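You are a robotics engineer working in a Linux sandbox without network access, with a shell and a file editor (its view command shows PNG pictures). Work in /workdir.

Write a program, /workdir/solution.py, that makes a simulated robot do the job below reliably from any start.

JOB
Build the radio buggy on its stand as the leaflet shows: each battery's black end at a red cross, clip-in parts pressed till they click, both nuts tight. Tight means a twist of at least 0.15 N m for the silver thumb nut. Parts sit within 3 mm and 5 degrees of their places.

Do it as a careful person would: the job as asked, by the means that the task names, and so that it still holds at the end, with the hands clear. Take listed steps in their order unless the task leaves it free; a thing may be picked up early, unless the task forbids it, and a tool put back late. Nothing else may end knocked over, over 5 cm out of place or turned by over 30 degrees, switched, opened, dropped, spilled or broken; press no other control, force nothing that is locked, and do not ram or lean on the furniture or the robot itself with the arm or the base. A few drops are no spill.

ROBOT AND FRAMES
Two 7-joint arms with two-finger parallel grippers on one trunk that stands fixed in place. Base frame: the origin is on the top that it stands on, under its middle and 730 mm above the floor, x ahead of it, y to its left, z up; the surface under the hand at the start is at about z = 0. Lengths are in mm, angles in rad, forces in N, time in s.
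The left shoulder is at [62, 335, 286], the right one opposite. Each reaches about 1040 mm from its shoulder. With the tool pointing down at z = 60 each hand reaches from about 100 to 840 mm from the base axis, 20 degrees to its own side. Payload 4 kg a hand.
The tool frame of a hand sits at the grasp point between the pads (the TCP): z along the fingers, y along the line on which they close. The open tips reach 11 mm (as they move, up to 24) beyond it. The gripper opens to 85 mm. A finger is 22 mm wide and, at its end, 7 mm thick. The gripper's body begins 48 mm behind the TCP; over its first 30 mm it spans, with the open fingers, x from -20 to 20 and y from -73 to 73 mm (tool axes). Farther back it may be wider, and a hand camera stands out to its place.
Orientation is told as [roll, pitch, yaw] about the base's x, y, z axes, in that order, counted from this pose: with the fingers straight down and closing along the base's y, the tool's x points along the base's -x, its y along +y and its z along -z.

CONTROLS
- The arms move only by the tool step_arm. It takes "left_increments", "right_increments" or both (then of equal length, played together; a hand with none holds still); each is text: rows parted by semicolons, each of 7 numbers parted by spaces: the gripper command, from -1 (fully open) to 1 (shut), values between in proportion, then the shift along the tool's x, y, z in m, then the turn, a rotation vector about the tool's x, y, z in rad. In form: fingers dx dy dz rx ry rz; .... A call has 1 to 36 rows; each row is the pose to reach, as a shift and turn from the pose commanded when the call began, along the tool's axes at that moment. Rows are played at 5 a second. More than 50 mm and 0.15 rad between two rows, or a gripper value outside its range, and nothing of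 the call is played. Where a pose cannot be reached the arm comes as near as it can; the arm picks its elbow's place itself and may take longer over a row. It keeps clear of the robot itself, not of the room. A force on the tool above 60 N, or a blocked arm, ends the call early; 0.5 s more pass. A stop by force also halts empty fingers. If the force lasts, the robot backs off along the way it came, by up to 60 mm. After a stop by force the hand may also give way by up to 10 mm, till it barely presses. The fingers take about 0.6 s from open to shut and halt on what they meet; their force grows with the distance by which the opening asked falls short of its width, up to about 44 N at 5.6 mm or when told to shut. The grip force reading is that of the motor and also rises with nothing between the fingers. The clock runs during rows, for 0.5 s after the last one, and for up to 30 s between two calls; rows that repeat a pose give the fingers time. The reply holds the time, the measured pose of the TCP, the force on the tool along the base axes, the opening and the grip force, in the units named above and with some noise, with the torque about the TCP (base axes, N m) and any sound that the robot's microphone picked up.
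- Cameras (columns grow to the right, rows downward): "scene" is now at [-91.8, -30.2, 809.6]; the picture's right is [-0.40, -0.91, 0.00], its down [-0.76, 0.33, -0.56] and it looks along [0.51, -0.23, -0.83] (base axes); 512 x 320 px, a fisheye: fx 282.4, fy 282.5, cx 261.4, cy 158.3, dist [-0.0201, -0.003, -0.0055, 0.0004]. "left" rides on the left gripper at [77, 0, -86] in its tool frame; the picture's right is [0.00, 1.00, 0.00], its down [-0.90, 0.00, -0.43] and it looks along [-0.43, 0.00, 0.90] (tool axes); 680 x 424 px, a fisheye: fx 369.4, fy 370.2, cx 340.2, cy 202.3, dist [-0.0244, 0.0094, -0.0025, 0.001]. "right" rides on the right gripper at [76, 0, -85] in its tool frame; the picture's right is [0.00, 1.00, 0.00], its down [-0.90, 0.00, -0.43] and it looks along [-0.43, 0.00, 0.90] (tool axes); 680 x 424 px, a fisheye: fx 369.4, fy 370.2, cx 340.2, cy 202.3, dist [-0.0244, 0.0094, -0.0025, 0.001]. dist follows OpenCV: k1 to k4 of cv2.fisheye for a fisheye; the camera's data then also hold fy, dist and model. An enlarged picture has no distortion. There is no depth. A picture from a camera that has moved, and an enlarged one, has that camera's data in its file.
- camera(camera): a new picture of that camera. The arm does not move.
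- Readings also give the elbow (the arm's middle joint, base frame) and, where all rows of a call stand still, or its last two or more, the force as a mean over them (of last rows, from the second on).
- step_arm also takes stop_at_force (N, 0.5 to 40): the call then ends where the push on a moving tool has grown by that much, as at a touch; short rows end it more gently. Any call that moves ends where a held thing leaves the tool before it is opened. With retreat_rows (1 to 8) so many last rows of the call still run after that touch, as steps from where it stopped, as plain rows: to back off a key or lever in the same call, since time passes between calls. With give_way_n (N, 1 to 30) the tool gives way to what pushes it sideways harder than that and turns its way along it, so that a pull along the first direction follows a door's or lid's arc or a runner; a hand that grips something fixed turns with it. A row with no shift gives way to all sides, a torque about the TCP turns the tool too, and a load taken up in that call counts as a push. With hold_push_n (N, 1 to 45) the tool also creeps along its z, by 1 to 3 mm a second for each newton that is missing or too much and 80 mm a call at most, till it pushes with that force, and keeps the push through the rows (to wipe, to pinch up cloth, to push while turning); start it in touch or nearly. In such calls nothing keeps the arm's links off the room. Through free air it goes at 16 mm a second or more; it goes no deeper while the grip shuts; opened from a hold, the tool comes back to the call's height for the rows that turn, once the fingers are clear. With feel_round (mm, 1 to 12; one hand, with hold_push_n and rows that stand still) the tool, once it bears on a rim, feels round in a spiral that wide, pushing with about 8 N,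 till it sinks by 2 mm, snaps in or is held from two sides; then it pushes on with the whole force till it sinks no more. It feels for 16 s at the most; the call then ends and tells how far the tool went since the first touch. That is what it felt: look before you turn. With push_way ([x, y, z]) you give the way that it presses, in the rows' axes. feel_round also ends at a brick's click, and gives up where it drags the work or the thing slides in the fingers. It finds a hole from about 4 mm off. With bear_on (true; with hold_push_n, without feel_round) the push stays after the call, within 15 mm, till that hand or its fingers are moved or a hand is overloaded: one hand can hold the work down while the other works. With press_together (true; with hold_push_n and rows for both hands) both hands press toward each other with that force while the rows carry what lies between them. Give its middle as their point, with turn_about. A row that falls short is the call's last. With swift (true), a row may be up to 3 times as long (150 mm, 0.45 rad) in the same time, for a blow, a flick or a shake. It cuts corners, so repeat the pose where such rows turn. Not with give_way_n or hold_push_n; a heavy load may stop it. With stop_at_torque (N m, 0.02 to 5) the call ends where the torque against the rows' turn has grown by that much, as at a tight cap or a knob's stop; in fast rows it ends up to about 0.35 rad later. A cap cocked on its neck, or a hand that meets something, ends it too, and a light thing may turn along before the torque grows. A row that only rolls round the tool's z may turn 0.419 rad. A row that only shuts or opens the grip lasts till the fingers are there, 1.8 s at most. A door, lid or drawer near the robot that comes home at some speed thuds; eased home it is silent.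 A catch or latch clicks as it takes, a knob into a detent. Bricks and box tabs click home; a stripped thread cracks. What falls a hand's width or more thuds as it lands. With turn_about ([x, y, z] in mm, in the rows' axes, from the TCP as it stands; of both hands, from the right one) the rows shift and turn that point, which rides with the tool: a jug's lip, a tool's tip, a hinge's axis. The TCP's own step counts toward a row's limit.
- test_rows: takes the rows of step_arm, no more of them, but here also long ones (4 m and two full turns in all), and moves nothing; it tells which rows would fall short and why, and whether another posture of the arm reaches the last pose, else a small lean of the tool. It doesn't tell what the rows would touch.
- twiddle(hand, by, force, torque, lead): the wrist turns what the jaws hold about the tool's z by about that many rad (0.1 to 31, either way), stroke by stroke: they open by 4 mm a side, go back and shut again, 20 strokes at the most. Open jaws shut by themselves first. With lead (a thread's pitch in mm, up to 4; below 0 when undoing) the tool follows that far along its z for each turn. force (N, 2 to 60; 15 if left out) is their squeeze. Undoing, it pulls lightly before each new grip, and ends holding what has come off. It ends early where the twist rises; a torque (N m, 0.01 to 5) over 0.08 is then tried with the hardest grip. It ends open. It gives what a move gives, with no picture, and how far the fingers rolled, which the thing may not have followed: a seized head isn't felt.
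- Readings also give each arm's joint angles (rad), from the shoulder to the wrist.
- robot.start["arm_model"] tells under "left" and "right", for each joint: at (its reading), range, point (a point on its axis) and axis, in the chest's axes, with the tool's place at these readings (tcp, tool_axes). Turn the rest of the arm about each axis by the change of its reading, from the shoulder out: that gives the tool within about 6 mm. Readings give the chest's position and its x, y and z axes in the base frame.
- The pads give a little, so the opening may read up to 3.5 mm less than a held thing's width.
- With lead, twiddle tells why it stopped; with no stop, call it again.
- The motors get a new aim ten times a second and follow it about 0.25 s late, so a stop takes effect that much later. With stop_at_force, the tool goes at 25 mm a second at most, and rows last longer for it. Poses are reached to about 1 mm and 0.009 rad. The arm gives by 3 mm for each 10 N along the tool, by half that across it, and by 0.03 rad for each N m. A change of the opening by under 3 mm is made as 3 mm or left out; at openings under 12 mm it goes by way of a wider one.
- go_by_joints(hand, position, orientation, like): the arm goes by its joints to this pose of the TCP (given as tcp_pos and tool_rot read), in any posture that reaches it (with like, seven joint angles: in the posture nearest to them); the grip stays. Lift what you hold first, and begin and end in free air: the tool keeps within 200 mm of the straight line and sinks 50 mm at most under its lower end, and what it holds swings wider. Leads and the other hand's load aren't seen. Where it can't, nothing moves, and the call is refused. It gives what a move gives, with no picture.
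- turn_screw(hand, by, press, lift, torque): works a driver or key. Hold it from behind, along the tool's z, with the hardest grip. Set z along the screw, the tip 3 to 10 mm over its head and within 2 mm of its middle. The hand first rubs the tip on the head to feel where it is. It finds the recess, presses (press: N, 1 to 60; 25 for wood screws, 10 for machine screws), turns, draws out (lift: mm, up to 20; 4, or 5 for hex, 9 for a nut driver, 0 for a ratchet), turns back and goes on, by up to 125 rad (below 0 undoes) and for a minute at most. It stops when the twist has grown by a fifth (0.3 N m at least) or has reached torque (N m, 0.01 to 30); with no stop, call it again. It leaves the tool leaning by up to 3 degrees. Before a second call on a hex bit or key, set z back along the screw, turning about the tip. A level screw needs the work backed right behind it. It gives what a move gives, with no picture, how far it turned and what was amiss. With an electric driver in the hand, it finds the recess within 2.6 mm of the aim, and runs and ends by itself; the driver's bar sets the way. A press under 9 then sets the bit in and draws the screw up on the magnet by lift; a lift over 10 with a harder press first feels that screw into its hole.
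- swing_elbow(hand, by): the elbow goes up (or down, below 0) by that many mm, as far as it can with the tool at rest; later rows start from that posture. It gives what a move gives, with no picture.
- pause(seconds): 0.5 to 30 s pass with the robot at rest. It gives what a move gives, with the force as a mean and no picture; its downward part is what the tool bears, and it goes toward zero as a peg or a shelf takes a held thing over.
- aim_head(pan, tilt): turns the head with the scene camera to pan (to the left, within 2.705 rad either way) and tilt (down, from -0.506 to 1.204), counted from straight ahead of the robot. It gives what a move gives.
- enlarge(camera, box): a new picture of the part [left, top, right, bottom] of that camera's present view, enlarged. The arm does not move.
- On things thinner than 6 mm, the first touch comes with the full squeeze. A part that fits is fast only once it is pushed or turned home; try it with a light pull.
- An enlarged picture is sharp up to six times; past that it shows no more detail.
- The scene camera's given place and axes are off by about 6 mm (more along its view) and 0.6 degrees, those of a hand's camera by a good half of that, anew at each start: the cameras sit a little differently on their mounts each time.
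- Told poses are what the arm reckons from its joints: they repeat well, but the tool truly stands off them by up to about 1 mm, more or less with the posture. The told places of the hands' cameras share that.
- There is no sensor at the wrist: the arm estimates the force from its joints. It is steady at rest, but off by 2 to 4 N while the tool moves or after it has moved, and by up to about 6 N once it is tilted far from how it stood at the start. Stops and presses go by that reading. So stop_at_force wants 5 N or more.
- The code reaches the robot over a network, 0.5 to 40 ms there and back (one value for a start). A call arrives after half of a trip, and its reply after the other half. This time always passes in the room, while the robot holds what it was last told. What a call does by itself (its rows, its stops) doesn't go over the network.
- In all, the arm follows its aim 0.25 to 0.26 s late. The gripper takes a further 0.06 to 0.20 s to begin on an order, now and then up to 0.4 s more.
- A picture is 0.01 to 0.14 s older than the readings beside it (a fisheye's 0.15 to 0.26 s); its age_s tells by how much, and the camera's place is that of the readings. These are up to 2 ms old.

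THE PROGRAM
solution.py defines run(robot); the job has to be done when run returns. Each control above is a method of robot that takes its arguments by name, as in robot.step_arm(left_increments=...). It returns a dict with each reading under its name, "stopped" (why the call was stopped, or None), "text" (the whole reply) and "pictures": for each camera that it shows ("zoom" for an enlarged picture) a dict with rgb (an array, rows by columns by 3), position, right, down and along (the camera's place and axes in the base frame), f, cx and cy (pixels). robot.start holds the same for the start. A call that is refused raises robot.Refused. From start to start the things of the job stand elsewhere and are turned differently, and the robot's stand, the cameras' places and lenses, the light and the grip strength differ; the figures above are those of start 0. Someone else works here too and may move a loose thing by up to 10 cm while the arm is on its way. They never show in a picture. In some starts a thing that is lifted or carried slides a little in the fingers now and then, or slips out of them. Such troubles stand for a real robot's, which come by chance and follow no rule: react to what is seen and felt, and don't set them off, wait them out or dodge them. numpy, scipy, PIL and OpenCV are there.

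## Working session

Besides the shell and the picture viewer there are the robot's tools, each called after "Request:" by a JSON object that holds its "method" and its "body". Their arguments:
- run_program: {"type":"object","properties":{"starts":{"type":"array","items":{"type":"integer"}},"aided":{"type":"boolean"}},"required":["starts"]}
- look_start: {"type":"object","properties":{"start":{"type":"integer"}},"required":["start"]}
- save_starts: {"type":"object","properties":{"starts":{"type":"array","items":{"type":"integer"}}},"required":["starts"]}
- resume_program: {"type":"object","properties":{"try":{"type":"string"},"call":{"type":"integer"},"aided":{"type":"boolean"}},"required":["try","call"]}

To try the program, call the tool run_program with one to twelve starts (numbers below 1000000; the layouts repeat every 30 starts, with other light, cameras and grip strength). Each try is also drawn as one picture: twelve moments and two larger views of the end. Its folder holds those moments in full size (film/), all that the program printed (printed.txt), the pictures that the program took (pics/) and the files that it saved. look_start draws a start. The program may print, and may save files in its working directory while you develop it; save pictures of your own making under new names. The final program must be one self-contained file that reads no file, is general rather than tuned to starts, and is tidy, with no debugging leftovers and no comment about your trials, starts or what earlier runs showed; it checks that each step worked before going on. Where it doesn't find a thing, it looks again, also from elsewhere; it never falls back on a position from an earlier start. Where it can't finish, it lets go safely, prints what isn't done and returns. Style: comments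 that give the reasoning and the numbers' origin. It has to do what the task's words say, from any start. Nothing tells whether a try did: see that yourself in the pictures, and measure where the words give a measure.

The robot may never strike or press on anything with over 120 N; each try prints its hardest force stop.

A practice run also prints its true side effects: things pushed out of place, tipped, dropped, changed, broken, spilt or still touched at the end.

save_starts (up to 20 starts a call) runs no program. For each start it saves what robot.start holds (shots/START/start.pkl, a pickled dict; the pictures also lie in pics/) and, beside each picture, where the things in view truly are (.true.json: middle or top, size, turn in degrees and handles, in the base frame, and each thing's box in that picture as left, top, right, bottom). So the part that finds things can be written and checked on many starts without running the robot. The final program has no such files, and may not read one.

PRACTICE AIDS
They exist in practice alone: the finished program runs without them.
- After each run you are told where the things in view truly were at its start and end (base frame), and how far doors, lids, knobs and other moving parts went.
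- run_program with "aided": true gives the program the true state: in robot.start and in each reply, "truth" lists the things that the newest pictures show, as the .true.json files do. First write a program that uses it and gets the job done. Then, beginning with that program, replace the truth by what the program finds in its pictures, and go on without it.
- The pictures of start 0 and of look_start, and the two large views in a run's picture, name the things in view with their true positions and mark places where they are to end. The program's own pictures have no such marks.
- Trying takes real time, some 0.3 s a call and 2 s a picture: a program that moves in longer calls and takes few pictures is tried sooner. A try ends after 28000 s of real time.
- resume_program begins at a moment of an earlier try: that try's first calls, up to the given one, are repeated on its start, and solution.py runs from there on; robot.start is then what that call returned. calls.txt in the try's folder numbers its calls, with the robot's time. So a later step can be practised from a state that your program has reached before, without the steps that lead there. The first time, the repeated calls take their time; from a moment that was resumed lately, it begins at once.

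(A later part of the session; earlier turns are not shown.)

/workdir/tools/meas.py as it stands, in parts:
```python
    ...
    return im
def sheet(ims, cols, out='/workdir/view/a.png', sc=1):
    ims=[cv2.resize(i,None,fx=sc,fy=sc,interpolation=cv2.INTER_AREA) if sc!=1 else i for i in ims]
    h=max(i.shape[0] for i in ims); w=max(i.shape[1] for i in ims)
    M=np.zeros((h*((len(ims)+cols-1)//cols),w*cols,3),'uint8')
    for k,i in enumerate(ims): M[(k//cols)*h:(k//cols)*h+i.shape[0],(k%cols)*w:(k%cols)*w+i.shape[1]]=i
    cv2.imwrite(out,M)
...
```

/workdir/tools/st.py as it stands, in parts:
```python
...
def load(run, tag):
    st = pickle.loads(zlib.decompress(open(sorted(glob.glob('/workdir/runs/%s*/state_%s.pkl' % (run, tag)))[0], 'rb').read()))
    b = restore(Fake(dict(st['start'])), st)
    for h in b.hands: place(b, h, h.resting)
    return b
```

Request:
{"method": "run_program", "body": {"starts": [20,21,22,23]}}

```text
start 20: the program ran to its end; ended at 1974 s after 719 calls; force stops 0; side effects: none; picture: runs/051_start20/film.png
truly, at the start (base frame, mm): geared rear axle middle [185.0, 133.0, 24.0], turned -72.0 degrees; plain front axle middle [237.0, 289.0, 24.0], turned -97.0 degrees; buggy body middle [67.0, -212.0, 16.0], turned 13.0 degrees; toy motor middle [579.0, 351.0, 8.0], turned -103.0 degrees; gearbox cover middle [313.0, 435.0, 14.0], turned 64.0 degrees; axle clamp middle [406.0, -45.0, 11.0], turned -57.0 degrees; orange battery middle [385.0, 338.0, 7.0], turned 151.0 degrees; orange battery middle [463.0, 200.0, 17.0], turned -174.0 degrees; orange battery middle [315.0, 200.0, 7.0], turned 59.0 degrees; radio receiver middle [595.0, -398.0, 9.0], turned -37.0 degrees; buggy bumper middle [194.0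, -380.0, 7.0], turned 69.0 degrees; silver thumb nut middle [497.0, -333.0, 14.0], turned 69.0 degrees; silver thumb nut middle [289.0, -337.0, 14.0], turned -89.0 degrees; buggy aerial middle [450.0, -345.0, 58.0], turned -90.0 degrees; buggy wing middle [391.0, -242.0, 12.0], turned 37.0 degrees; buggy chassis middle [310.0, -50.0, 54.0], turned -90.0 degrees
truly, at the end (base frame, mm): geared rear axle middle [310.0, 32.0, 45.0], turned -89.0 degrees; plain front axle middle [309.0, -131.0, 45.0], turned 90.0 degrees; buggy body middle [311.0, -59.0, 68.0], turned -91.0 degrees; toy motor middle [309.0, 16.0, 45.0], turned -91.0 degrees; gearbox cover middle [311.0, 26.0, 47.0], turned -90.0 degrees; axle clamp middle [310.0, -132.0, 44.0], turned 89.0 degrees; orange battery middle [310.0, -42.0, 39.0], turned -91.0 degrees; orange battery middle [328.0, -42.0, 39.0], turned -91.0 degrees; orange battery middle [293.0, -42.0, 39.0], turned -91.0 degrees; radio receiver middle [310.0, -88.0, 41.0], turned 90.0 degrees; buggy bumper middle [310.0, -165.0, 39.0], turned -91.0 degrees; silver thumb nut middle [310.0, -110.0, 81.0], turned -66.0 degrees; silver thumb nut middle [310.0, -6.0, 81.0], turned 145.0 degrees; buggy aerial middle [325.0, 26.0, 114.0], turned 13.0 degrees; buggy wing middle [311.0, 61.0, 65.0], turned 90.0 degrees
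motor: stopped (left hand): the held thing left the tool; the commanded pose is now the measured one
motor: it is not in its place
motor: it is not in its place
motor: it does not click, so it is turned over
The buggy is built.

start 21: the program ran to its end; ended at 1722 s after 601 calls; force stops 0; side effects: none; picture: runs/051_start21/film.png
truly, at the start (base frame, mm): geared rear axle middle [272.0, 183.0, 24.0], turned -84.0 degrees; plain front axle middle [217.0, 287.0, 24.0], turned -122.0 degrees; buggy body middle [235.0, -400.0, 16.0], turned -116.0 degrees; toy motor middle [240.0, 53.0, 8.0], turned -99.0 degrees; gearbox cover middle [408.0, 348.0, 14.0], turned -76.0 degrees; axle clamp middle [173.0, 383.0, 11.0], turned 73.0 degrees; orange battery middle [372.0, 240.0, 7.0], turned 33.0 degrees; orange battery middle [509.0, 192.0, 7.0], turned 104.0 degrees; orange battery middle [390.0, 80.0, 7.0], turned -7.0 degrees; radio receiver middle [400.0, -21.0, 9.0], turned -152.0 degrees; buggy bumper middle [200.0, -45.0, 7.0], turned -29.0 degrees; silver thumb nut middle [453.0, -117.0, 14.0], turned -83.0 degrees; silver thumb nut middle [466.0, -178.0, 14.0], turned -83.0 degrees; buggy aerial middle [450.0, -345.0, 58.0], turned -90.0 degrees; buggy wing middle [366.0, -337.0, 12.0], turned 134.0 degrees; buggy leaflet middle [614.0, -50.0, 133.0], turned -90.0 degrees
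truly, at the end (base frame, mm): geared rear axle middle [309.0, 32.0, 45.0], turned -89.0 degrees; plain front axle middle [311.0, -132.0, 45.0], turned 91.0 degrees; buggy body middle [311.0, -60.0, 68.0], turned -89.0 degrees; toy motor middle [307.0, 16.0, 45.0], turned -90.0 degrees; gearbox cover middle [309.0, 26.0, 47.0], turned 91.0 degrees; axle clamp middle [311.0, -132.0, 44.0], turned 91.0 degrees; orange battery middle [328.0, -42.0, 39.0], turned -90.0 degrees; orange battery middle [310.0, -42.0, 39.0], turned -90.0 degrees; orange battery middle [292.0, -42.0, 39.0], turned -91.0 degrees; radio receiver middle [310.0, -88.0, 41.0], turned -90.0 degrees; buggy bumper middle [311.0, -165.0, 39.0], turned -90.0 degrees; silver thumb nut middle [310.0, -6.0, 81.0], turned 148.0 degrees; silver thumb nut middle [310.0, -110.0, 81.0], turned 150.0 degrees; buggy aerial middle [323.0, 26.0, 114.0], turned 45.0 degrees; buggy wing middle [309.0, 61.0, 65.0], turned 90.0 degrees
rear axle: the fingers missed it
rear axle: the receiver was in the way
The buggy is built.

start 22: the program ran to its end; ended at 1796 s after 632 calls; force stops 0; side effects: none; picture: runs/051_start22/film.png
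truly, at the start (base frame, mm): geared rear axle middle [176.0, 215.0, 24.0], turned -82.0 degrees; plain front axle middle [280.0, 303.0, 24.0], turned -90.0 degrees; buggy body middle [254.0, -408.0, 16.0], turned 60.0 degrees; toy motor middle [214.0, 133.0, 8.0], turned 10.0 degrees; gearbox cover middle [277.0, 375.0, 14.0], turned -79.0 degrees; axle clamp middle [175.0, 315.0, 11.0], turned 108.0 degrees; orange battery middle [466.0, 379.0, 7.0], turned -106.0 degrees; orange battery middle [454.0, 276.0, 17.0], turned -164.0 degrees; orange battery middle [464.0, 174.0, 17.0], turned 95.0 degrees; radio receiver middle [159.0, -227.0, 9.0], turned 6.0 degrees; buggy bumper middle [330.0, -216.0, 7.0], turned 37.0 degrees; silver thumb nut middle [434.0, -221.0, 24.0], turned -67.0 degrees; silver thumb nut middle [586.0, -237.0, 14.0], turned 56.0 degrees; buggy aerial middle [450.0, -295.0, 58.0], turned -90.0 degrees; buggy wing middle [393.0, -393.0, 12.0], turned -173.0 degrees; buggy chassis middle [310.0, 0.0, 54.0], turned -90.0 degrees
truly, at the end (base frame, mm): geared rear axle middle [308.0, 82.0, 45.0], turned -89.0 degrees; plain front axle middle [311.0, -82.0, 45.0], turned 91.0 degrees; buggy body middle [310.0, -10.0, 68.0], turned -90.0 degrees; toy motor middle [307.0, 66.0, 45.0], turned -90.0 degrees; gearbox cover middle [309.0, 76.0, 47.0], turned 91.0 degrees; axle clamp middle [311.0, -82.0, 44.0], turned 91.0 degrees; orange battery middle [310.0, 8.0, 39.0], turned -89.0 degrees; orange battery middle [328.0, 8.0, 39.0], turned -89.0 degrees; orange battery middle [292.0, 8.0, 39.0], turned -90.0 degrees; radio receiver middle [310.0, -38.0, 41.0], turned 90.0 degrees; buggy bumper middle [311.0, -115.0, 39.0], turned -90.0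 degrees; silver thumb nut middle [310.0, 44.0, 81.0], turned 156.0 degrees; silver thumb nut middle [310.0, -60.0, 81.0], turned -24.0 degrees; buggy aerial middle [323.0, 75.0, 114.0], turned -57.0 degrees; buggy wing middle [309.0, 111.0, 65.0], turned 90.0 degrees
battery: the fingers missed it
receiver: stopped (left hand): the held thing left the tool; the commanded pose is now the measured one
thumb nut: stopped (right hand): the held thing left the tool; the commanded pose is now the measured one
The buggy is built.

start 23: the program ran to its end; ended at 2075 s after 726 calls; force stops 0; side effects: none; picture: runs/051_start23/film.png
truly, at the start (base frame, mm): geared rear axle middle [156.0, 230.0, 24.0], turned -105.0 degrees; plain front axle middle [212.0, 362.0, 24.0], turned -72.0 degrees; buggy body middle [145.0, -147.0, 16.0], turned -103.0 degrees; toy motor middle [293.0, 286.0, 8.0], turned 19.0 degrees; gearbox cover middle [338.0, 382.0, 14.0], turned 2.0 degrees; axle clamp middle [499.0, 458.0, 11.0], turned -118.0 degrees; orange battery middle [540.0, 376.0, 7.0], turned -168.0 degrees; orange battery middle [461.0, 99.0, 7.0], turned 112.0 degrees; orange battery middle [391.0, 57.0, 7.0], turned 92.0 degrees; radio receiver middle [236.0, 54.0, 9.0], turned 91.0 degrees; buggy bumper middle [151.0, 68.0, 7.0], turned 149.0 degrees; silver thumb nut middle [397.0, -75.0, 14.0], turned -59.0 degrees; silver thumb nut middle [360.0, -150.0, 14.0], turned -74.0 degrees; buggy aerial middle [450.0, -245.0, 58.0], turned -90.0 degrees; buggy wing middle [347.0, -334.0, 12.0], turned -86.0 degrees; buggy chassis middle [310.0, 50.0, 54.0], turned -90.0 degrees
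truly, at the end (base frame, mm): geared rear axle middle [308.0, 132.0, 45.0], turned -89.0 degrees; plain front axle middle [311.0, -31.0, 45.0], turned -89.0 degrees; buggy body middle [310.0, 41.0, 68.0], turned -90.0 degrees; toy motor middle [307.0, 117.0, 45.0], turned -89.0 degrees; gearbox cover middle [309.0, 126.0, 47.0], turned -89.0 degrees; axle clamp middle [311.0, -32.0, 44.0], turned 91.0 degrees; orange battery middle [310.0, 58.0, 39.0], turned -89.0 degrees; orange battery middle [328.0, 58.0, 39.0], turned -89.0 degrees; orange battery middle [292.0, 58.0, 39.0], turned -89.0 degrees; radio receiver middle [310.0, 12.0, 41.0], turned -90.0 degrees; buggy bumper middle [311.0, -65.0, 39.0], turned -89.0 degrees; silver thumb nut middle [309.0, 94.0, 81.0], turned 87.0 degrees; silver thumb nut middle [311.0, -10.0, 81.0], turned -87.0 degrees; buggy aerial middle [322.0, 126.0, 114.0], turned 165.0 degrees; buggy wing middle [309.0, 161.0, 65.0], turned 90.0 degrees
motor: it has slipped out
motor: stopped (right hand): the held thing left the tool; the commanded pose is now the measured one
front axle: the thumb nut was in the way
The buggy is built.
```

View /workdir/runs/051_start20/film.png

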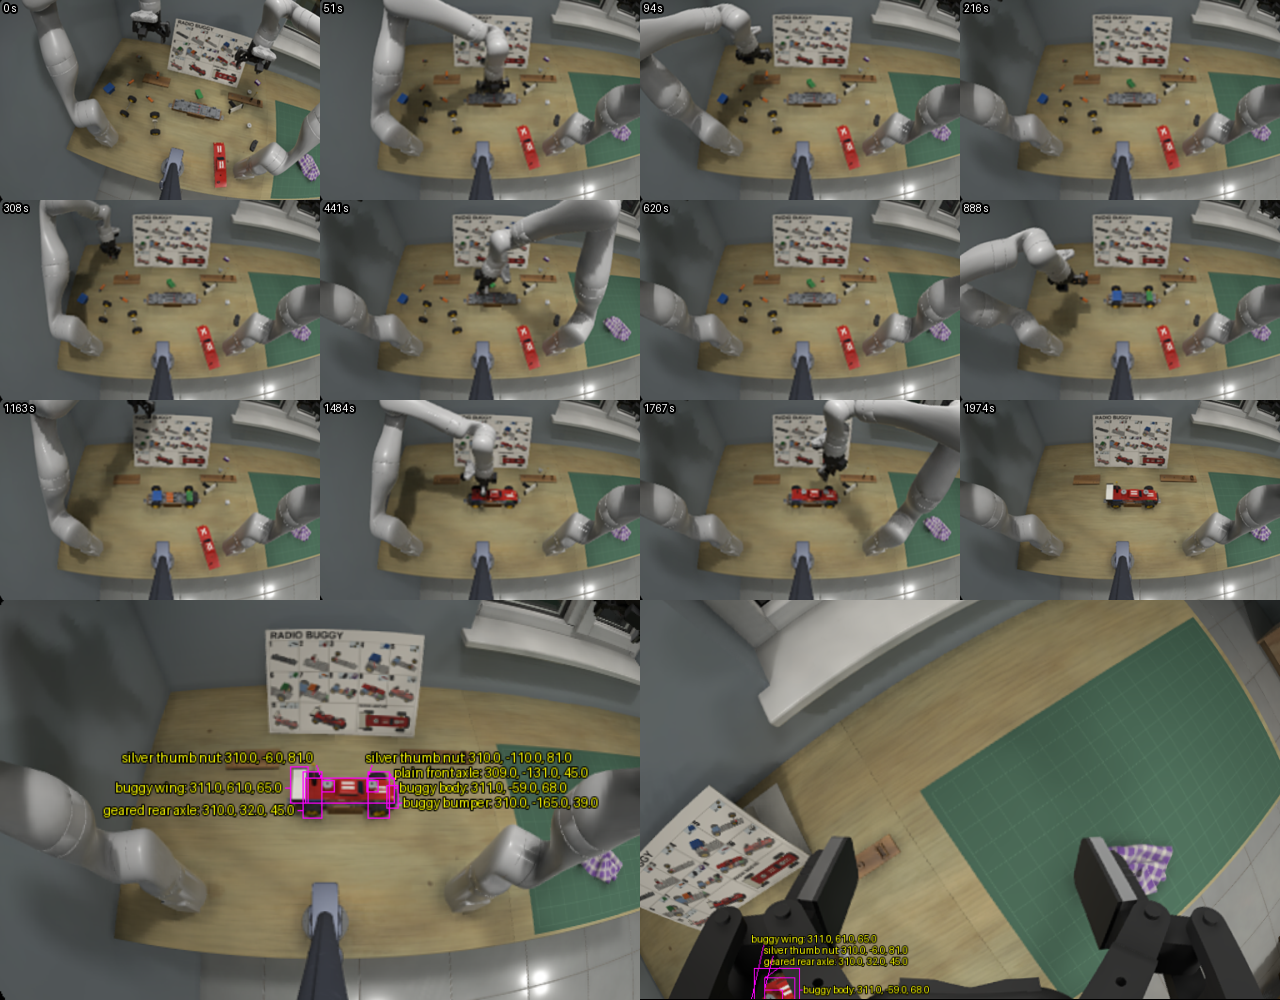

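```bash
cd /workdir && grep -n -i "cross\|black" solution.py | cut -c1-220; sed -n 2150,2641p solution.py
```

```text
49:    axis = np.cross(a, b)
259:    'orange': (168, 94, 40), 'yellow': (118, 94, 30), 'black': (54, 53, 52), 'white': (188, 186, 179),
323:                   lathe(1, [(s * 34, 19.5), (s * 36.5, 23.5), (s * 51.5, 23.5), (s * 54, 19.5)], 'black', sides=20),
345:              slab([(27.5, 16.4, 17.5), (41.6, 16.4, 6.7), (26.5, 16.4, 16.5), (40.6, 16.4, 5.7)], 'black'),
346:              lathe(2, [(2.5, 5.6), (11.6, 5.6)], 'black', (-76, 13), 16)]
422:        across = [np.arange(solid.low[k] + 0.5, solid.high[k]) for k in range(3) if k != self.axis]
423:        grid = np.array(list(itertools.product(*across)))
488:# A squeezed tyre takes the whole axle out of shape. Across the tread that does no harm; across its width it would.
498:                           lathe(0, [(-24.3, 7), (9, 7)], 'orange'), lathe(0, [(9, 7), (23.3, 7)], 'black'),
502:                               (0, 14), 'black'),
516:WING = Kind('wing', [box((-4, 4), (-10, 10), (0, 56), 'black'), box((-15.5, 15.5), (-42, 42), (56, 59.7), 'white'),
517:                     *(box((-16.5, 16.5), (s * 42, s * 44.2), (50.5, 66), 'black') for s in BOTH)],
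520:AERIAL = Kind('aerial', [lathe(2, [(0, 1.5), (1, 2.2), (8, 2.2)], 'black', sides=12),
521:                         lathe(2, [(8, 5.9), (24, 5.9), (30, 2.5)], 'black', sides=16),
536:        self.told = frame(right, np.cross(along, right), along, picture['position'])
567:            off = np.linalg.norm(np.cross(unit(rays), thing.middle - origin), axis=1)
639:        across = np.arange(-half, half + 1)[None, :, None] * self.normal[:, None]
640:        profile = np.mean([sample(view.log, self.pixels[:, None] + across + t * tangent[:, None])
670:        return np.c_[self.slope, np.cross(self.points - origin, self.slope), self.growth_slope]
962:        camera = frame(right, np.cross(along, right), along, point - distance * along) @ turn(-X * above)
1306:            pose = frame(np.cross(sign * closing, along), sign * closing, along, patch.mean(0))
1308:            across, _, beyond = (carry(inv(pose), patch) - Z * tip_reach(hold.width)).T
1309:            out += [Grip(kind.solid, hold, pose, side, beyond[np.abs(across - side) < 10.5])
1310:                    for side in range(2 * int(across.min() / 2) - 8, int(across.max()) + 9, 2)]
1468:        leaning, found = turn(lean * np.cross(Z, ways[headroom.argmax()])), []
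1516:    (c, s), (along, across) = HUES[paint].T, SPREADS[paint].T
1517:    hue = ((a * c + b * s) / along) ** 2 + ((a * s - b * c) / across) ** 2
1606:        near = np.linalg.norm(np.cross(unit(rays), thing.middle - self.eye), axis=2) < thing.solid.radius
1866:    across, along = np.arange(-12, 12, 0.05), np.arange(-12, 12, 0.5)
1867:    bulge = np.sqrt(np.maximum(100 - across ** 2, 0))[:, None]
1870:        """The steps in colour over twice so many pixels, all across the cap and all across the can."""
1871:        sides = [(across[:, None] + s * pixels * pixel) * (1 - bulge / far) * np.cross(Y, ahead) for s in (-1, 1)]
1879:    reddening = (steps(2)[0] @ (1, -1, 0) * -np.sign(across)).clip(0)
1889:    scores = (np.interp(rims + off, across, rim) + np.interp(creases + off, across, crease) * inner
1890:              + np.interp(creases + (0.4, -0.4) + off, across, even) * (-1, 1) - 0.05 * off ** 2)
2142:    """For each bay, the turn that brings a battery's black end to the red cross."""
NUT_TORQUE = 0.3    # N m; twice what is asked, as the wrist feels the twist only to about 0.1
PITCH = 0.8         # of the M5 posts


class Builder:
    """Carries out the steps."""

    def __init__(self, robot):
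        self.session = Session(robot)
        self.hands = [Hand(self.session, name) for name in ('left', 'right')]
        self.room = Room(self.hands)
        self.lookout = Lookout(self.session, self.room)
        self.steps = leaflet_steps([0] * len(BAYS))     # those still to do
        self.held = None        # the plan by which a hand holds a part
        self.tried = False      # whether the present part has been to its place
        self.turned = 0.0       # how far it has been screwed down since
        self.detours = 0        # how often something has been put down or pushed for its sake
        self.doubts = []        # what could not be made sure of
        self.lost = None        # a part that has slipped out of the hand
        self.last_seen = None   # where to begin looking for a part that has gone

    @property
    def wanted(self):
        return [step.kind for step in self.steps]

    @property
    def least_support(self):
        """A true fit at close range has 0.7 or more. A poorer one calls for another grip, unless none does better."""
        return max(0.45, 0.62 - 0.04 * len(self.room.misses))

    def prepare(self):
        """Finds the room, reads the battery bays and looks for all parts."""
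        lookout, room = self.lookout, self.room
        for pan in (0, -0.3, 0.3):
            try:
                lookout.get_bearings(pan)
                break
            except Trouble as trouble:
                print(f'getting the bearings: {trouble}')
        else:
            raise Hopeless('the chassis is not to be found')
        bays = lookout.look_down(room.chassis.pose[:3, 3], 70).views[0]
        self.steps = leaflet_steps(battery_yaws(bays, room.chassis))
        self.last_seen = room.chassis.middle
        lookout.search(self.wanted, self.wanted, self.last_seen)

    def do_next(self):
        """Fits the next part; whatever goes wrong, it begins again with a look at how things are."""
        room, step = self.room, self.steps[0]
        room.misses, room.dead_ends, self.session.sounds = [], [], []
        self.tried, self.turned, self.detours = False, 0.0, 0
        for _ in range(14):
            try:
                part = self.locate(step)
                # A battery may have fallen into another bay; they can be filled in any order.
                alike = [other for other in self.steps if other.kind is step.kind]
                step = next((other for other in alike if self.sits(part, other)), alike[0])
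                sitting = self.sits(part, step)
                if not sitting:
                    self.bring(part, step)
                self.fasten(part, step, sitting)
                break
            except (Trouble, self.session.robot.Refused) as trouble:
                print(f'{step.kind.name}: {trouble}')
                self.recover()
        else:
            raise Trouble(f'the {step.kind.name} could not be fitted')
        # From now on it is a piece of the buggy.
        room.chassis = Thing(Solid(room.chassis.solid.pieces + moved(step.place, part.solid.pieces)), room.chassis.pose)
        self.steps.remove(step)
        for other in self.steps:
            if other.kind is step.kind:     # beside the middle battery, the fingers have as little room as in its bay
                other.let_go = max(other.let_go, step.let_go)
        room.parts = [other for other in room.parts if other is not part and other.kind in self.wanted]

    # ------------------------------------------------------------ taking

    def locate(self, step):
        """A part for this step, as it lies now."""
        room, kind = self.room, step.kind
        place = room.chassis.pose @ step.place
        guesses = [Part(kind, shift(step.rest * Z) @ place)] if self.tried else []
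        family = [other for other in dict.fromkeys(self.wanted) if other.family is kind.family]
        if self.lost:
            # Even if there is another like it: it may have fallen on the buggy.
            like = [part.kind for part in (self.lost, *room.parts) if part.kind.family is self.lost.kind.family]
            self.lost = None
            self.lookout.search(like, self.wanted, self.last_seen, 0, guesses, thorough=True)
        # The lamp's glare may hide a part from one side, so the looks change their slant.
        for k, slant in enumerate((0, 0.3, 0.55, 0, 0.55)):
            self.lookout.search(family, self.wanted, self.last_seen, slant, guesses, thorough=k > 1 or self.tried)
            known = [part for part in room.parts if part.kind.family is kind.family]
            known.sort(key=lambda part: (part.kind is not kind, np.linalg.norm(part.middle - place[:3, 3])))
            for part in known:
                self.last_seen = part.middle
                part = self.lookout.inspect(part, kind, self.wanted, slant, guesses)
                if part is not None:
                    return part
        raise Hopeless(f'the {kind.name} is nowhere to be seen')

    def sits(self, part, step):
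        """Whether the part is so near its place that it only has to be fastened."""
        place = self.room.chassis.pose @ step.place
        pose = part.pose_like(place)
        off = (pose - place)[:3, 3]
        return np.linalg.norm(off[:2]) < 3 and abs(off[2]) < step.rest + 4 and apart(pose, place)[1] < step.tilt

    def bring(self, part, step):
        """Takes the part, by way of the table if need be, and sets it into its place."""
        room = self.room
        raised, fitted = Thing(part.solid, shift(8 * Z) @ part.pose), Thing(part.solid, room.chassis.pose @ step.place)
        # In the way is what lies on it, and what it would come down on or shut in: wheels stand out over the table.
        for other in room.parts:
            skin = carry(other.pose, other.solid.skin(4))
            on_top = other.middle[2] > part.middle[2] and raised.clearance(skin).min() < -1
            if other is not part and (on_top or fitted.clearance(skin, 40).min() < 30):
                self.clear_away(other)
        hand = None     # that already stands before the part
        for _ in range(6):
            plan, direct = plan_next(room, part, step.goal(room.chassis), hand)
            if plan is None:
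                for other in room.touching(part, 25):
                    if other in room.parts and other.kind is not part.kind:
                        self.clear_away(other)
                self.shove(part)
                raise Trouble('there was no way to grip it')
            hand = plan.hand
            if self.approach(plan):
                self.grasp(plan)
                if direct:
                    return self.put_in(plan, step)
                self.put_down(plan)
                hand = None
        raise Trouble('it cannot be brought to its place')

    def clear_away(self, other):
        """Moves a part that is in the way to a free spot, after which things have to be looked at again."""
        room, kind = self.room, other.kind
        other = self.lookout.inspect(other, kind, self.wanted)
        if other is not None:
            step = next(step for step in self.steps if step.kind is kind)
            plan = plan_stopover(Site(room, other, other.pose), Site(room, other, step.goal(room.chassis)))
            if plan is None:
                self.shove(other)
            elif self.approach(plan):
                self.grasp(plan)
                self.put_down(plan)
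        raise Trouble(f'the {kind.name} was in the way')

    def shove(self, part):
        """Pushes a part that cannot be gripped sideways with shut fingers, so that it comes to lie otherwise."""
        room = self.room
        self.count_detour()
        hand, joints, start, end = plan_shove(room, part)
        room.make_way(hand)
        room.set_gap(hand, 0)
        room.travel(hand, joints)
        room.misses.append(start)
        # Much more than this would tip the chassis out of its stand.
        if not hand.feel(start, 6, speed=25):
            hand.feel(end, 7)
        hand.slide(between(hand.pose, start, 0.1) @ shift(-50 * Z), speed=60)

    def count_detour(self):
        self.detours += 1
        if self.detours > 12:
            raise Hopeless(f'moving things about brings the {self.steps[0].kind.name} no nearer to its place')

    def approach(self, plan):
        """Brings the hand before the part and looks at it; tells whether the plan still holds."""
        room, hand, part = self.room, plan.hand, plan.part
        room.make_way(hand)
        part.pose = plan.start
        gap = min(FULL_GAP, plan.hold.width + plan.opening)
        planned = part.pose @ plan.grip
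        # It counts as a miss until the part is in the hand.
        room.misses.append(planned)
        poses = [planned @ shift(-BACK_OFF * Z), planned, shift(40 * Z) @ planned]
        joints, _ = room.posture(hand, poses, round(gap), margin=6, care=0.3)
        if joints is None:
            raise Trouble('it is out of reach')
        room.set_gap(hand, gap)
        room.travel(hand, joints)
        view = hand.look(part.outline(20))
        support = fit([view], part, room.things, lying_doubt(part, 3, 0.05), (5, 2.5, 1.2, 0.6))
        if part.kind is MOTOR and support > self.least_support:
            correct_roll(view, part, room.things, 0.2)
            room.recall_face(part)
        tool = part.pose @ plan.grip
        distance, angle = apart(tool, planned)
        room_left = free_depth(tool, room.skin_near(part.middle, but=part), (round(plan.hold.gap), round(gap)), 0.7)
        if support < self.least_support:
            raise Trouble('it does not lie as it did')
        room.misses.pop()
        return distance < 20 and angle < 0.2 and room_left > -0.5

    def grasp(self, plan):
        """Closes the fingers on the part and lifts it."""
        hand, part = plan.hand, plan.part
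        tool, gap = part.pose @ plan.grip, hand.asked_gap
        hand.slide(tool @ shift(-28 * Z))
        met = hand.feel(tool, 12, speed=25)
        if not met:
            hand.set_gap(0)
        if met or not plan.hold.least_gap < hand.gap < plan.hold.width + 1.5:
            self.room.misses.append(tool)
            hand.set_gap(gap)
            hand.slide(tool @ shift(-BACK_OFF * Z))
            raise Trouble('the fingers met something' if met else 'the fingers missed it')
        # The fingers have centred it between them.
        centre = carry(inv(hand.pose) @ part.pose, np.eye(3)[plan.hold.axis] * np.mean(plan.hold.span))
        plan.grip = inv(part.pose) @ hand.pose @ shift(centre[1] * Y)
        self.held = plan
        hand.slide(shift(40 * Z) @ hand.pose)
        self.check_grip(plan)

    def check_held(self, plan):
        plan.part.pose = plan.hand.pose @ inv(plan.grip)
        if plan.hand.gap < plan.hold.least_gap:
            raise Trouble('it has slipped out')

    def check_grip(self, plan, also=(), suspect=False):
        """Measures how the part sits in the fingers, in a picture that takes in these points too; returns that.

        suspect: there is reason to think that it has slid.
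        """
        self.check_held(plan)
        hand, part, hold = plan.hand, plan.part, plan.hold
        view = hand.look(np.vstack([part.outline(8), *also]))
        solid = part.solid
        if hold.squash:
            solid = Solid(moved(np.diag(1 + np.eye(4)[hold.axis] * (hand.gap / hold.width - 1)), solid.pieces))
        others = [thing for thing in self.room.things if thing is not part]
        # Between flat pads it can only slide in their plane, and turn in it. One view tells that turn badly,
        # so a larger change is believed only where it fits clearly better.
        rolls = part.kind is MOTOR and hold.axis == 1
        spins = rolls or part.kind.round_about is not None and abs(part.kind.round_about[hold.axis]) > 0.9
        before, support = part.pose, fit([view], Thing(solid, part.pose), others, np.ones(6), ())
        for slide, twist, reach, gain in ((0.7, 0.006, (3,), 0.04), (2, 0.05, (5, 2.5), 0.04),
                                          (6, 0.2, (12, 6, 3), 0.04 if suspect else 0.12)):
            held, doubt = Thing(solid, before), (slide, 0.3, slide, 0.006, 0.001 if spins else twist, 0.006)
            better = fit([view], held, others, doubt, (*reach, 1.2, 0.6), hand.pose)
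            if better > support + gain:
                support, part.pose = better, held.pose
        if support < self.least_support:
            raise Trouble('it cannot be made out between the fingers')
        if rolls:       # it mirrors the fingers, so it takes more to believe a change
            correct_roll(view, part, others, 0.5)
        plan.grip = inv(part.pose) @ hand.pose
        return view

    # ------------------------------------------------------------ putting

    def carry_over(self, plan, height):
        """Takes the part to this height over its goal, or higher if the hand is among things there."""
        room, hand, load = self.room, plan.hand, (plan.part, plan.grip)
        tool, gap = plan.goal @ plan.grip, round(hand.gap)
        found = [room.posture(hand, [shift((height + rise) * Z) @ tool, tool], gap, load, margin=6, care=0.3)[0]
                 for rise in (0, 15, 35)]
        found = [joints for joints in found if joints is not None]
        if not found:
            raise Trouble('its place is out of reach')
        room.travel(hand, max(found, key=lambda joints: min(MARGIN, room.spare(hand, [joints], gap, load)[0])), load)

    def let_go(self, plan):
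        hand = plan.hand
        plan.part.pose = self.room.left[plan.part.kind] = hand.pose @ inv(plan.grip)
        self.held, self.last_seen = None, plan.part.middle
        hand.set_gap(max(hand.gap, plan.hold.width) + LET_GO)
        hand.slide(hand.pose @ shift(-BACK_OFF * Z), speed=80)

    def put_down(self, plan):
        """Sets the part on the table."""
        self.carry_over(plan, 25)
        self.check_grip(plan)
        plan.hand.slide(shift(5 * Z) @ plan.goal @ plan.grip)
        plan.hand.feel(shift(-0.3 * Z) @ plan.goal @ plan.grip, 6)
        self.let_go(plan)
        plan.part.pose = plan.goal
        self.count_detour()

    def recover(self):
        """Gets the hands empty: a part that is still held goes back to the table as it was picked up."""
        room, plan = self.room, self.held
        if plan is None:
            return
        hand, part = plan.hand, plan.part
        room.misses.append(plan.start @ plan.grip)
        under = np.r_[carry(plan.start, part.solid.middle)[:2], carry(plan.start, part.solid.corners)[:, 2].min()]
        goals = [shift(spot - under) @ plan.start for spot in free_spots(room, part)]
        goals = [goal for goal in goals if has_room(room, part, goal)]
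        # Its old place comes first, unless that was on the buggy.
        if room.level(plan.start[:3, 3]) < DECK - 8:
            goals.insert(0, plan.start)
        for goal in goals:
            plan.goal = goal
            try:
                self.check_held(plan)
                if room.spare(hand, hand.joints[None], round(hand.gap), (part, plan.grip))[0] < 8:
                    hand.slide(shift(35 * Z) @ hand.pose, speed=60)
                self.carry_over(plan, 30)
                break
            except Trouble:
                continue
        if hand.gap > plan.hold.least_gap:
            hand.feel(shift(-hand.pose[2, 3] * Z) @ hand.pose, 6, speed=25)
            self.let_go(plan)
        else:
            self.held, self.last_seen, self.lost = None, part.middle, part
            room.parts.remove(part)
            hand.slide(shift(40 * Z) @ hand.pose, speed=80)

    def buggy_in(self, view, part, pieces=()):
        """The buggy as this view shows it. The errors of arm and camera are in that, and drop out against the part's.

        pieces: those of the part, where it counts as a piece of the buggy.
        """
        room = self.room
        seen = Thing(Solid([*room.chassis.solid.pieces, *pieces]), room.chassis.pose)
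        others = [thing for thing in room.things[1:] if not (pieces and thing is part)]
        # The arm is off by a millimetre or so, and the chassis can turn by half a degree in its stand.
        support = fit([view], seen, others, (1.2, 1.2, 0.4, 0.002, 0.002, 0.01))
        if support < 0.4:
            raise Trouble('the buggy does not look as it should')
        return Thing(room.chassis.solid, seen.pose)

    def line_up(self, plan, step, again):
        """Holds the part just over its place; returns the tool's pose that seats it."""
        room, hand, part = self.room, plan.hand, plan.part
        place = shift(-step.let_go * Z) @ inv(room.chassis.pose) @ plan.goal
        goal = room.chassis.pose @ place
        for height in (8, 5, 5, 5):
            tool = shift((step.entry + height) * Z) @ goal @ plan.grip
            # It goes down by feel, as the part may have slid on its way here.
            if tool[2, 3] > hand.aim[2, 3] - 5:
                hand.slide(tool)
            elif hand.feel(tool, 10, speed=25):
                raise Trouble('it has met something over its place')
            view = self.check_grip(plan, [Thing(part.solid, goal).outline(25)], suspect=again)
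            goal = self.buggy_in(view, part).pose @ place
            off = (part.pose - goal)[:3, 3]
            askew = apart(part.pose_like(goal), goal)[1]
            if np.linalg.norm(off[:2]) < 2.5 and askew < 0.012 + 0.3 / part.solid.radius:
                break
        # Small turns are not followed well, so the rest of the way is a pure shift.
        tool = frame(*hand.aim[:3, :3].T, hand.pose[:3, 3] - off)
        if free_depth(shift(step.let_go * Z) @ tool, room.skin_near(tool[:3, 3], but=part), [round(hand.gap)], 0) < -3:
            raise Trouble('it has slid so that the fingers have no room')
        return tool

    @property
    def clicked(self):
        return self.session.sounds.count('snap') > self.session.sounds.count('pop')

    def put_in(self, plan, step):
        """Sets the part into its place, and pushes it home if the grip is good for that."""
        hand = plan.hand
        self.carry_over(plan, step.entry + 22 - step.let_go)
        push, self.tried, self.turned = step.clips and plan.hold.firm and not step.let_go, True, 0.0
        for attempt in range(3):
            tool = self.line_up(plan, step, again=attempt > 0)
            hand.slide(shift((step.entry + 2) * Z) @ tool)
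            met = hand.feel(shift((step.let_go - 2) * Z) @ tool, 8)
            self.check_held(plan)

            def caught():
                return hand.pose[2, 3] - tool[2, 3] > max(step.rest, step.let_go) + 3.5

            down = (-hand.pose[2, :3]).tolist()
            if attempt and met and (push or caught()):
                hand.play([hand.aim] * 6, hold_push_n=CLIP_FORCE if push else 9, push_way=down, feel_round=3)
            elif push and not caught():
                hand.play([hand.aim] * 10, hold_push_n=CLIP_FORCE, push_way=down)
            if self.clicked or not caught() and (not push or attempt):
                # The arm is a spring that would jump as the fingers open. Drawing back further could unclip the part.
                hand.slide(shift(-1.2 * Z * push) @ hand.pose)
                return self.let_go(plan)
        raise Trouble('it does not go into its place')

    # ------------------------------------------------------------ fastening

    def check_place(self, hand, part, step):
        """Makes sure that the part stands in its place; returns its pose as this hand sees it."""
        room = self.room
        height = 0 if self.clicked else max(0, step.rest - self.turned * PITCH / (2 * np.pi))
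        place = shift(height * Z) @ step.place
        part.pose = room.chassis.pose @ place
        view = hand.look(part.outline(20))
        # One view mixes up height and sideways shift. So buggy and part are first fitted as one,
        # and the part counts as out of place only if it fits clearly better elsewhere.
        seen = self.buggy_in(view, part, moved(place, part.solid.pieces))
        others = [seen, *(thing for thing in room.things[1:] if thing is not part)]
        there, elsewhere = (Thing(part.solid, seen.pose @ place) for _ in range(2))
        support = fit([view], there, others, (0.4, 0.4, 0.8, 0.01, 0.01, 0.01), (1.5, 1, 0.6))
        rival = fit([view], elsewhere, others, (3, 3, 2, 0.06, 0.06, 0.06), (6, 3, 1.5, 0.6))
        if support < max(0.55, rival - 0.2):
            raise Trouble('it is not in its place')
        return there.pose

    def fasten(self, part, step, seen):
        """Presses or screws home a part that has been set in its place, and checks it.

        seen: it has just been seen to sit there.
        """
        hand = min(self.hands, key=lambda hand: np.linalg.norm(hand.pose[:3, 3] - part.middle))
        if step.kind is NUT:
            hand = self.screw(hand, part, step)
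        for force in (CLIP_FORCE, 40, 40):
            if step.clips and not self.clicked:
                if not seen:
                    self.check_place(hand, part, step)
                hand, seen = self.press(hand, part, step, force), False
        self.check_place(hand, part, step)
        if step.clips and not self.clicked:
            if step.kind.flip is not None:
                self.room.left[step.kind], self.tried = part.pose @ step.kind.flip, True
                raise Trouble('it does not click, so it is turned over')
            # Pulling at it to find out would lift the chassis off its stand.
            self.doubts.append(f'the {step.kind.name} is pressed into its place, but no click was heard')

    def press(self, hand, part, step, force):
        """Presses on the part's top with shut fingers; returns the hand that did."""
        room = self.room
        top = carry(room.chassis.pose @ step.place, Z * (200 - part.solid.cast(200 * Z, -Z[None])[0][0]))
        skin, found = room.skin_near(top, but=part), []
        for other, yaw in itertools.product(self.hands, STEPS[::2]):
            tool = frame(*(room.chassis.pose @ turn(Z * yaw) @ TOOL_DOWN)[:3, :3].T, top + tip_reach(0) * Z)
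            free = free_depth(tool, skin, [0], 1.0)
            if free <= 0.5:
                continue
            joints, cost = room.posture(other, [shift(30 * Z) @ tool, tool], 0, like=other.joints)
            if joints is not None:
                found.append((cost + 5 * (other is not hand) - min(free, 5) / 3, len(found), other, joints, tool))
        if not found:
            raise Trouble('no finger can get at it')
        _, _, hand, joints, tool = min(found)
        room.make_way(hand)
        room.set_gap(hand, 0)
        room.travel(hand, joints)
        hand.feel(shift(-3 * Z) @ tool, 6, speed=25)
        hand.play([hand.aim] * 10, hold_push_n=force)
        hand.slide(shift(45 * Z) @ tool)
        return hand

    def screw(self, hand, part, step):
        """Twiddles a nut tight; returns the hand that did."""
        room, tight, found = self.room, 0, []
        # The fingers take the top 9 mm of it, which keeps them over the cabin as they turn.
        grip = shift(0, 0, 19 + tip_reach(26)) @ TOOL_DOWN
        over = shift(35 * Z) @ room.chassis.pose @ step.place @ grip
        for other, yaw in itertools.product(self.hands, STEPS[::6]):
            joints, cost = room.posture(other, [over @ turn(Z * yaw)], 40)
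            if joints is not None:
                found.append((cost + 1.5 * (other is not hand), len(found), other, joints))
        if not found:
            raise Trouble('no hand can stand upright over it')
        _, _, hand, joints = min(found)
        joints[6] = 0       # the wrist then has room for strokes either way
        room.make_way(hand)
        for _ in range(8):
            room.set_gap(hand, 38)
            room.travel(hand, joints)
            tool = frame(*hand.aim[:3, :3].T, (self.check_place(hand, part, step) @ grip)[:3, 3])
            if hand.feel(tool, 12, speed=25):
                hand.slide(shift(35 * Z) @ hand.pose)
                raise Trouble('the fingers met something')
            text = self.session.call('twiddle', hand=hand.name, by=31, force=15, torque=NUT_TORQUE, lead=PITCH)['text']
            hand.aim, hand.asked_gap = hand.pose, hand.gap
            self.turned += sum(map(float, re.findall(r'fingers rolled: ([\d.]+)', text)))
            hand.slide(shift(35 * Z) @ hand.pose)
            # A nut that is really tight stops a second try as well.
            tight = tight + 1 if 'rose to the torque' in text else 0
            if tight == 2:
                return hand
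        raise Trouble('it does not get tight')


def run(robot):
    builder = Builder(robot)
    try:
        builder.prepare()
        while builder.steps:
            builder.do_next()
    except Exception as trouble:    # whatever it is, the hands still have to let go and get clear
        print(f'Stopped: {trouble}. Not fitted: {", ".join(kind.name for kind in builder.wanted)}.')
    else:
        print('The buggy is built.', *builder.doubts, sep='\n')
    try:
        builder.recover()
        builder.lookout.park()
    except (Trouble, robot.Refused) as trouble:
        print(f'The arms could not be parked: {trouble}.')
```

```bash
cd /workdir && sed -n 2095,2150p solution.py; ls runs/051_start20/pics | wc -l; ls runs/051_start20/pics | head -30; cat tools/shown.py | head -40
```

```text
        for one in sorted(heap, key=lambda one: -one.support):
            settle(one, views, room.things)
            if one.support > one.kind.least_support + 0.05 and not any(map(one.overlaps, room.parts)):
                room.parts.append(one)


# ---------------------------------------------------------------- the work

class Step:
    """A part's place in the chassis' frame.

    entry: the height over that place from which it has to be well in line. rest: how high over it it comes to rest
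    before it is pressed or screwed home; tilt: how askew it may be until then.
    let_go: the height at which the fingers leave it, where they have no room further down.
    """

    def __init__(self, kind, place, entry, clips=True, rest=1.2, tilt=0.13, let_go=0):
        self.kind, self.place, self.entry, self.clips = kind, place, entry, clips
        self.rest, self.tilt, self.let_go = rest, tilt, let_go

    def goal(self, chassis):
        """The part's pose when the fingers leave it."""
        return shift(self.let_go * Z) @ chassis.pose @ self.place


def leaflet_steps(battery_yaws):
    """The leaflet's steps in their order. The places follow from the seats, bays and posts of the chassis.

    The fingers have no room in the battery bays, so a battery is let go on the bay's walls and pressed in afterwards.
    """
    return [
        Step(MOTOR, shift(-66, -6.5, 13), 4),
        Step(REAR_AXLE, shift(AXLES[0], 0, 13), 10, clips=False, rest=0),
        Step(COVER, shift(-76, 0, 0), 25),
        Step(FRONT_AXLE, shift(AXLES[1], 0, 13), 9, clips=False, rest=0),
        Step(CLAMP, shift(AXLES[1], 0, 0), 6),
        *(Step(BATTERY, shift(BAY_MIDDLE, y, 7) @ turn(Z * yaw), 12, rest=4, tilt=0.35, let_go=7 if y else 12.5)
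          for y, yaw in zip(BAYS, battery_yaws)),
        Step(BUMPER, shift(110, 0, 0), 11),
        Step(RECEIVER, shift(38, 0, 0), 5),
        Step(BODY, shift(0, 0, 32), 16, clips=False, rest=0),
        *(Step(NUT, shift(x, 0, 35), 14, clips=False, rest=4.5, tilt=0.2) for x in POSTS),
        Step(AERIAL, shift(-76, 13, 35.6), 9),
        Step(WING, shift(-110.4, 0, 0), 35)]


def battery_yaws(view, chassis):
    """For each bay, the turn that brings a battery's black end to the red cross."""
    def redness(x, y):
        tone = tones(sample(view.log, view.pixels(carry(chassis.pose, [(x, y, 0) + 3 * BALL * (1, 1, 0)]))))
        return tone[..., 1].mean()
    return [0 if redness(BAY_MIDDLE + 16, y) > redness(BAY_MIDDLE - 16, y) else np.pi for y in BAYS]


CLIP_FORCE = 27     # N; the stiffest clips need about 20
NUT_TORQUE = 0.3    # N m; twice what is asked, as the wrist feels the twist only to about 0.1
328
000_left.json
000_left.png
000_right.json
000_right.png
000_scene.json
000_scene.png
002_zoom.json
002_zoom.png
003_zoom.json
003_zoom.png
004_zoom.json
004_zoom.png
005_zoom.json
005_zoom.png
006_zoom.json
006_zoom.png
007_zoom.json
007_zoom.png
013_zoom.json
013_zoom.png
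014_zoom.json
014_zoom.png
015_zoom.json
015_zoom.png
016_zoom.json
016_zoom.png
017_zoom.json
017_zoom.png
018_zoom.json
018_zoom.png
"""shown.py run [calls...]: sheet of noted views with model edges"""
exec(open('/workdir/tools/meas.py').read())
def unname(s): return eval(s) if isinstance(s, str) else Solid(s)
def load_note(f):
    d=pickle.load(open(f,'rb')); T=d['told']; m=Mount(); m.offset=d['mount']
    v=View(dict(rgb=cv2.imdecode(d['jpg'],1),position=T[:3,3],right=T[:3,0],along=T[:3,2],f=d['f'],cx=d['centre'][0]+.5,cy=d['centre'][1]+.5),m)
    v.cover=[Thing(Solid(p),T) for p,T in d['cover']]
    v.things=[Thing(unname(s),T) for s,T in d['things']]
    v.room=[Thing(unname(s),T) for s,T in d['room']]
    v.others=[t for t in v.room if not any(t.solid is u.solid and np.linalg.norm(t.middle-u.middle)<12 for u in v.things)]
    v.text=d['text']; return v
def notes(run,calls):
    fs=sorted(glob.glob('/workdir/runs/%s/n[0-9]*.pkl'%run) or glob.glob('/workdir/runs/%s*/n[0-9]*.pkl'%run),key=lambda f:[int(x) for x in f.split('/n')[-1][:-4].split('_')])
    by={int(f.split('/n')[-1][:4]):f for f in fs}
    return [by[c] for c in (calls or by)]
if __name__=='__main__' and sys.argv[0].endswith('shown.py'):
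    a=sys.argv[2:]; raw='raw' in a; a=[int(x) for x in a if x!='raw']
    ims=[]
    for f in notes(sys.argv[1],a):
        v=load_note(f); im=overlay(v,[] if raw else v.things,others=v.others)
        cv2.putText(im,f.split('/n')[-1][:4]+' '+v.text[:22],(5,22),0,0.7,(0,255,255),2); ims.append(im)
    n=len(ims); cols=1 if n==1 else 2 if n<=4 else 3 if n<=9 else 4 if n<=16 else 6
    sheet(ims,cols,sc=min(1,2.2/cols))
```

```bash
cd /workdir && cat runs/051_start20/pics/018_zoom.json | head -c 700; echo; cat > tools/bays.py <<'E'
"""bays.py run:x:y ...: the battery bays seen from above, early and late in each run"""
import sys, glob, json, numpy as np, cv2
rows=[]
for a in sys.argv[1:]:
    run,x,y=a.split(':'); x=float(x); y=float(y)-0+8
    found=[]
    for f in sorted(glob.glob(f'/workdir/runs/{run}/pics/*_zoom.json'),key=lambda f:int(f.split('/')[-1].split('_')[0])):
        d=json.load(open(f)); p=np.array(d['position']); r,dn,al=(np.array(d[k]) for k in('right','down','along'))
        gx,gy=np.meshgrid(np.linspace(40,-40,200),np.linspace(40,-40,200),indexing='ij')
        P=np.stack([x+gx,y+gy,np.full_like(gx,40)],-1)-p
        z=P@al
        if z.min()<20 or np.linalg.norm(P[100,100])>300: continue
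        u=d['f']*(P@r)/z+d['cx']; v=d['f']*(P@dn)/z+d['cy']
        im=cv2.imread(f[:-4]+'png'); h,w=im.shape[:2]
        if ((u[35:165,35:165]>0)&(u[35:165,35:165]<w)&(v[35:165,35:165]>0)&(v[35:165,35:165]<h)).mean()<0.75: continue
        o=cv2.remap(im,u.astype('f4'),v.astype('f4'),cv2.INTER_LINEAR)
        hsv=cv2.cvtColor(o[35:165,35:165],cv2.COLOR_BGR2HSV); orange=((hsv[...,0]>7)&(hsv[...,0]<18)&(hsv[...,1]>150)).mean()
        n=f.split('/')[-1].split('_')[0]; cv2.putText(o,run[-2:]+' '+n,(3,16),0,0.55,(0,255,255),2); found.append((o,orange))
    early=[o for o,_ in found[:30]]; early=[early[i] for i in np.linspace(0,min(len(early)-1,12),2).astype(int)]
    late=[o for o,_ in sorted(found,key=lambda t:-t[1])[:4]]
    rows.append(np.hstack(early+late))
cv2.imwrite('/workdir/view/a.png',np.vstack(rows))
E
python3 tools/bays.py 051_start20:310:-50 051_start21:310:-50 051_start22:310:0 051_start23:310:50
```

```text
{"position": [-94.2, -0.1, 800.7], "right": [-0.0004, -1.0, 0.0], "down": [-0.8911, 0.0003, -0.4537], "along": [0.4537, -0.0002, -0.8911], "f": 360.8, "cx": -79.1, "cy": 91.4, "age_s": 0.233}
```

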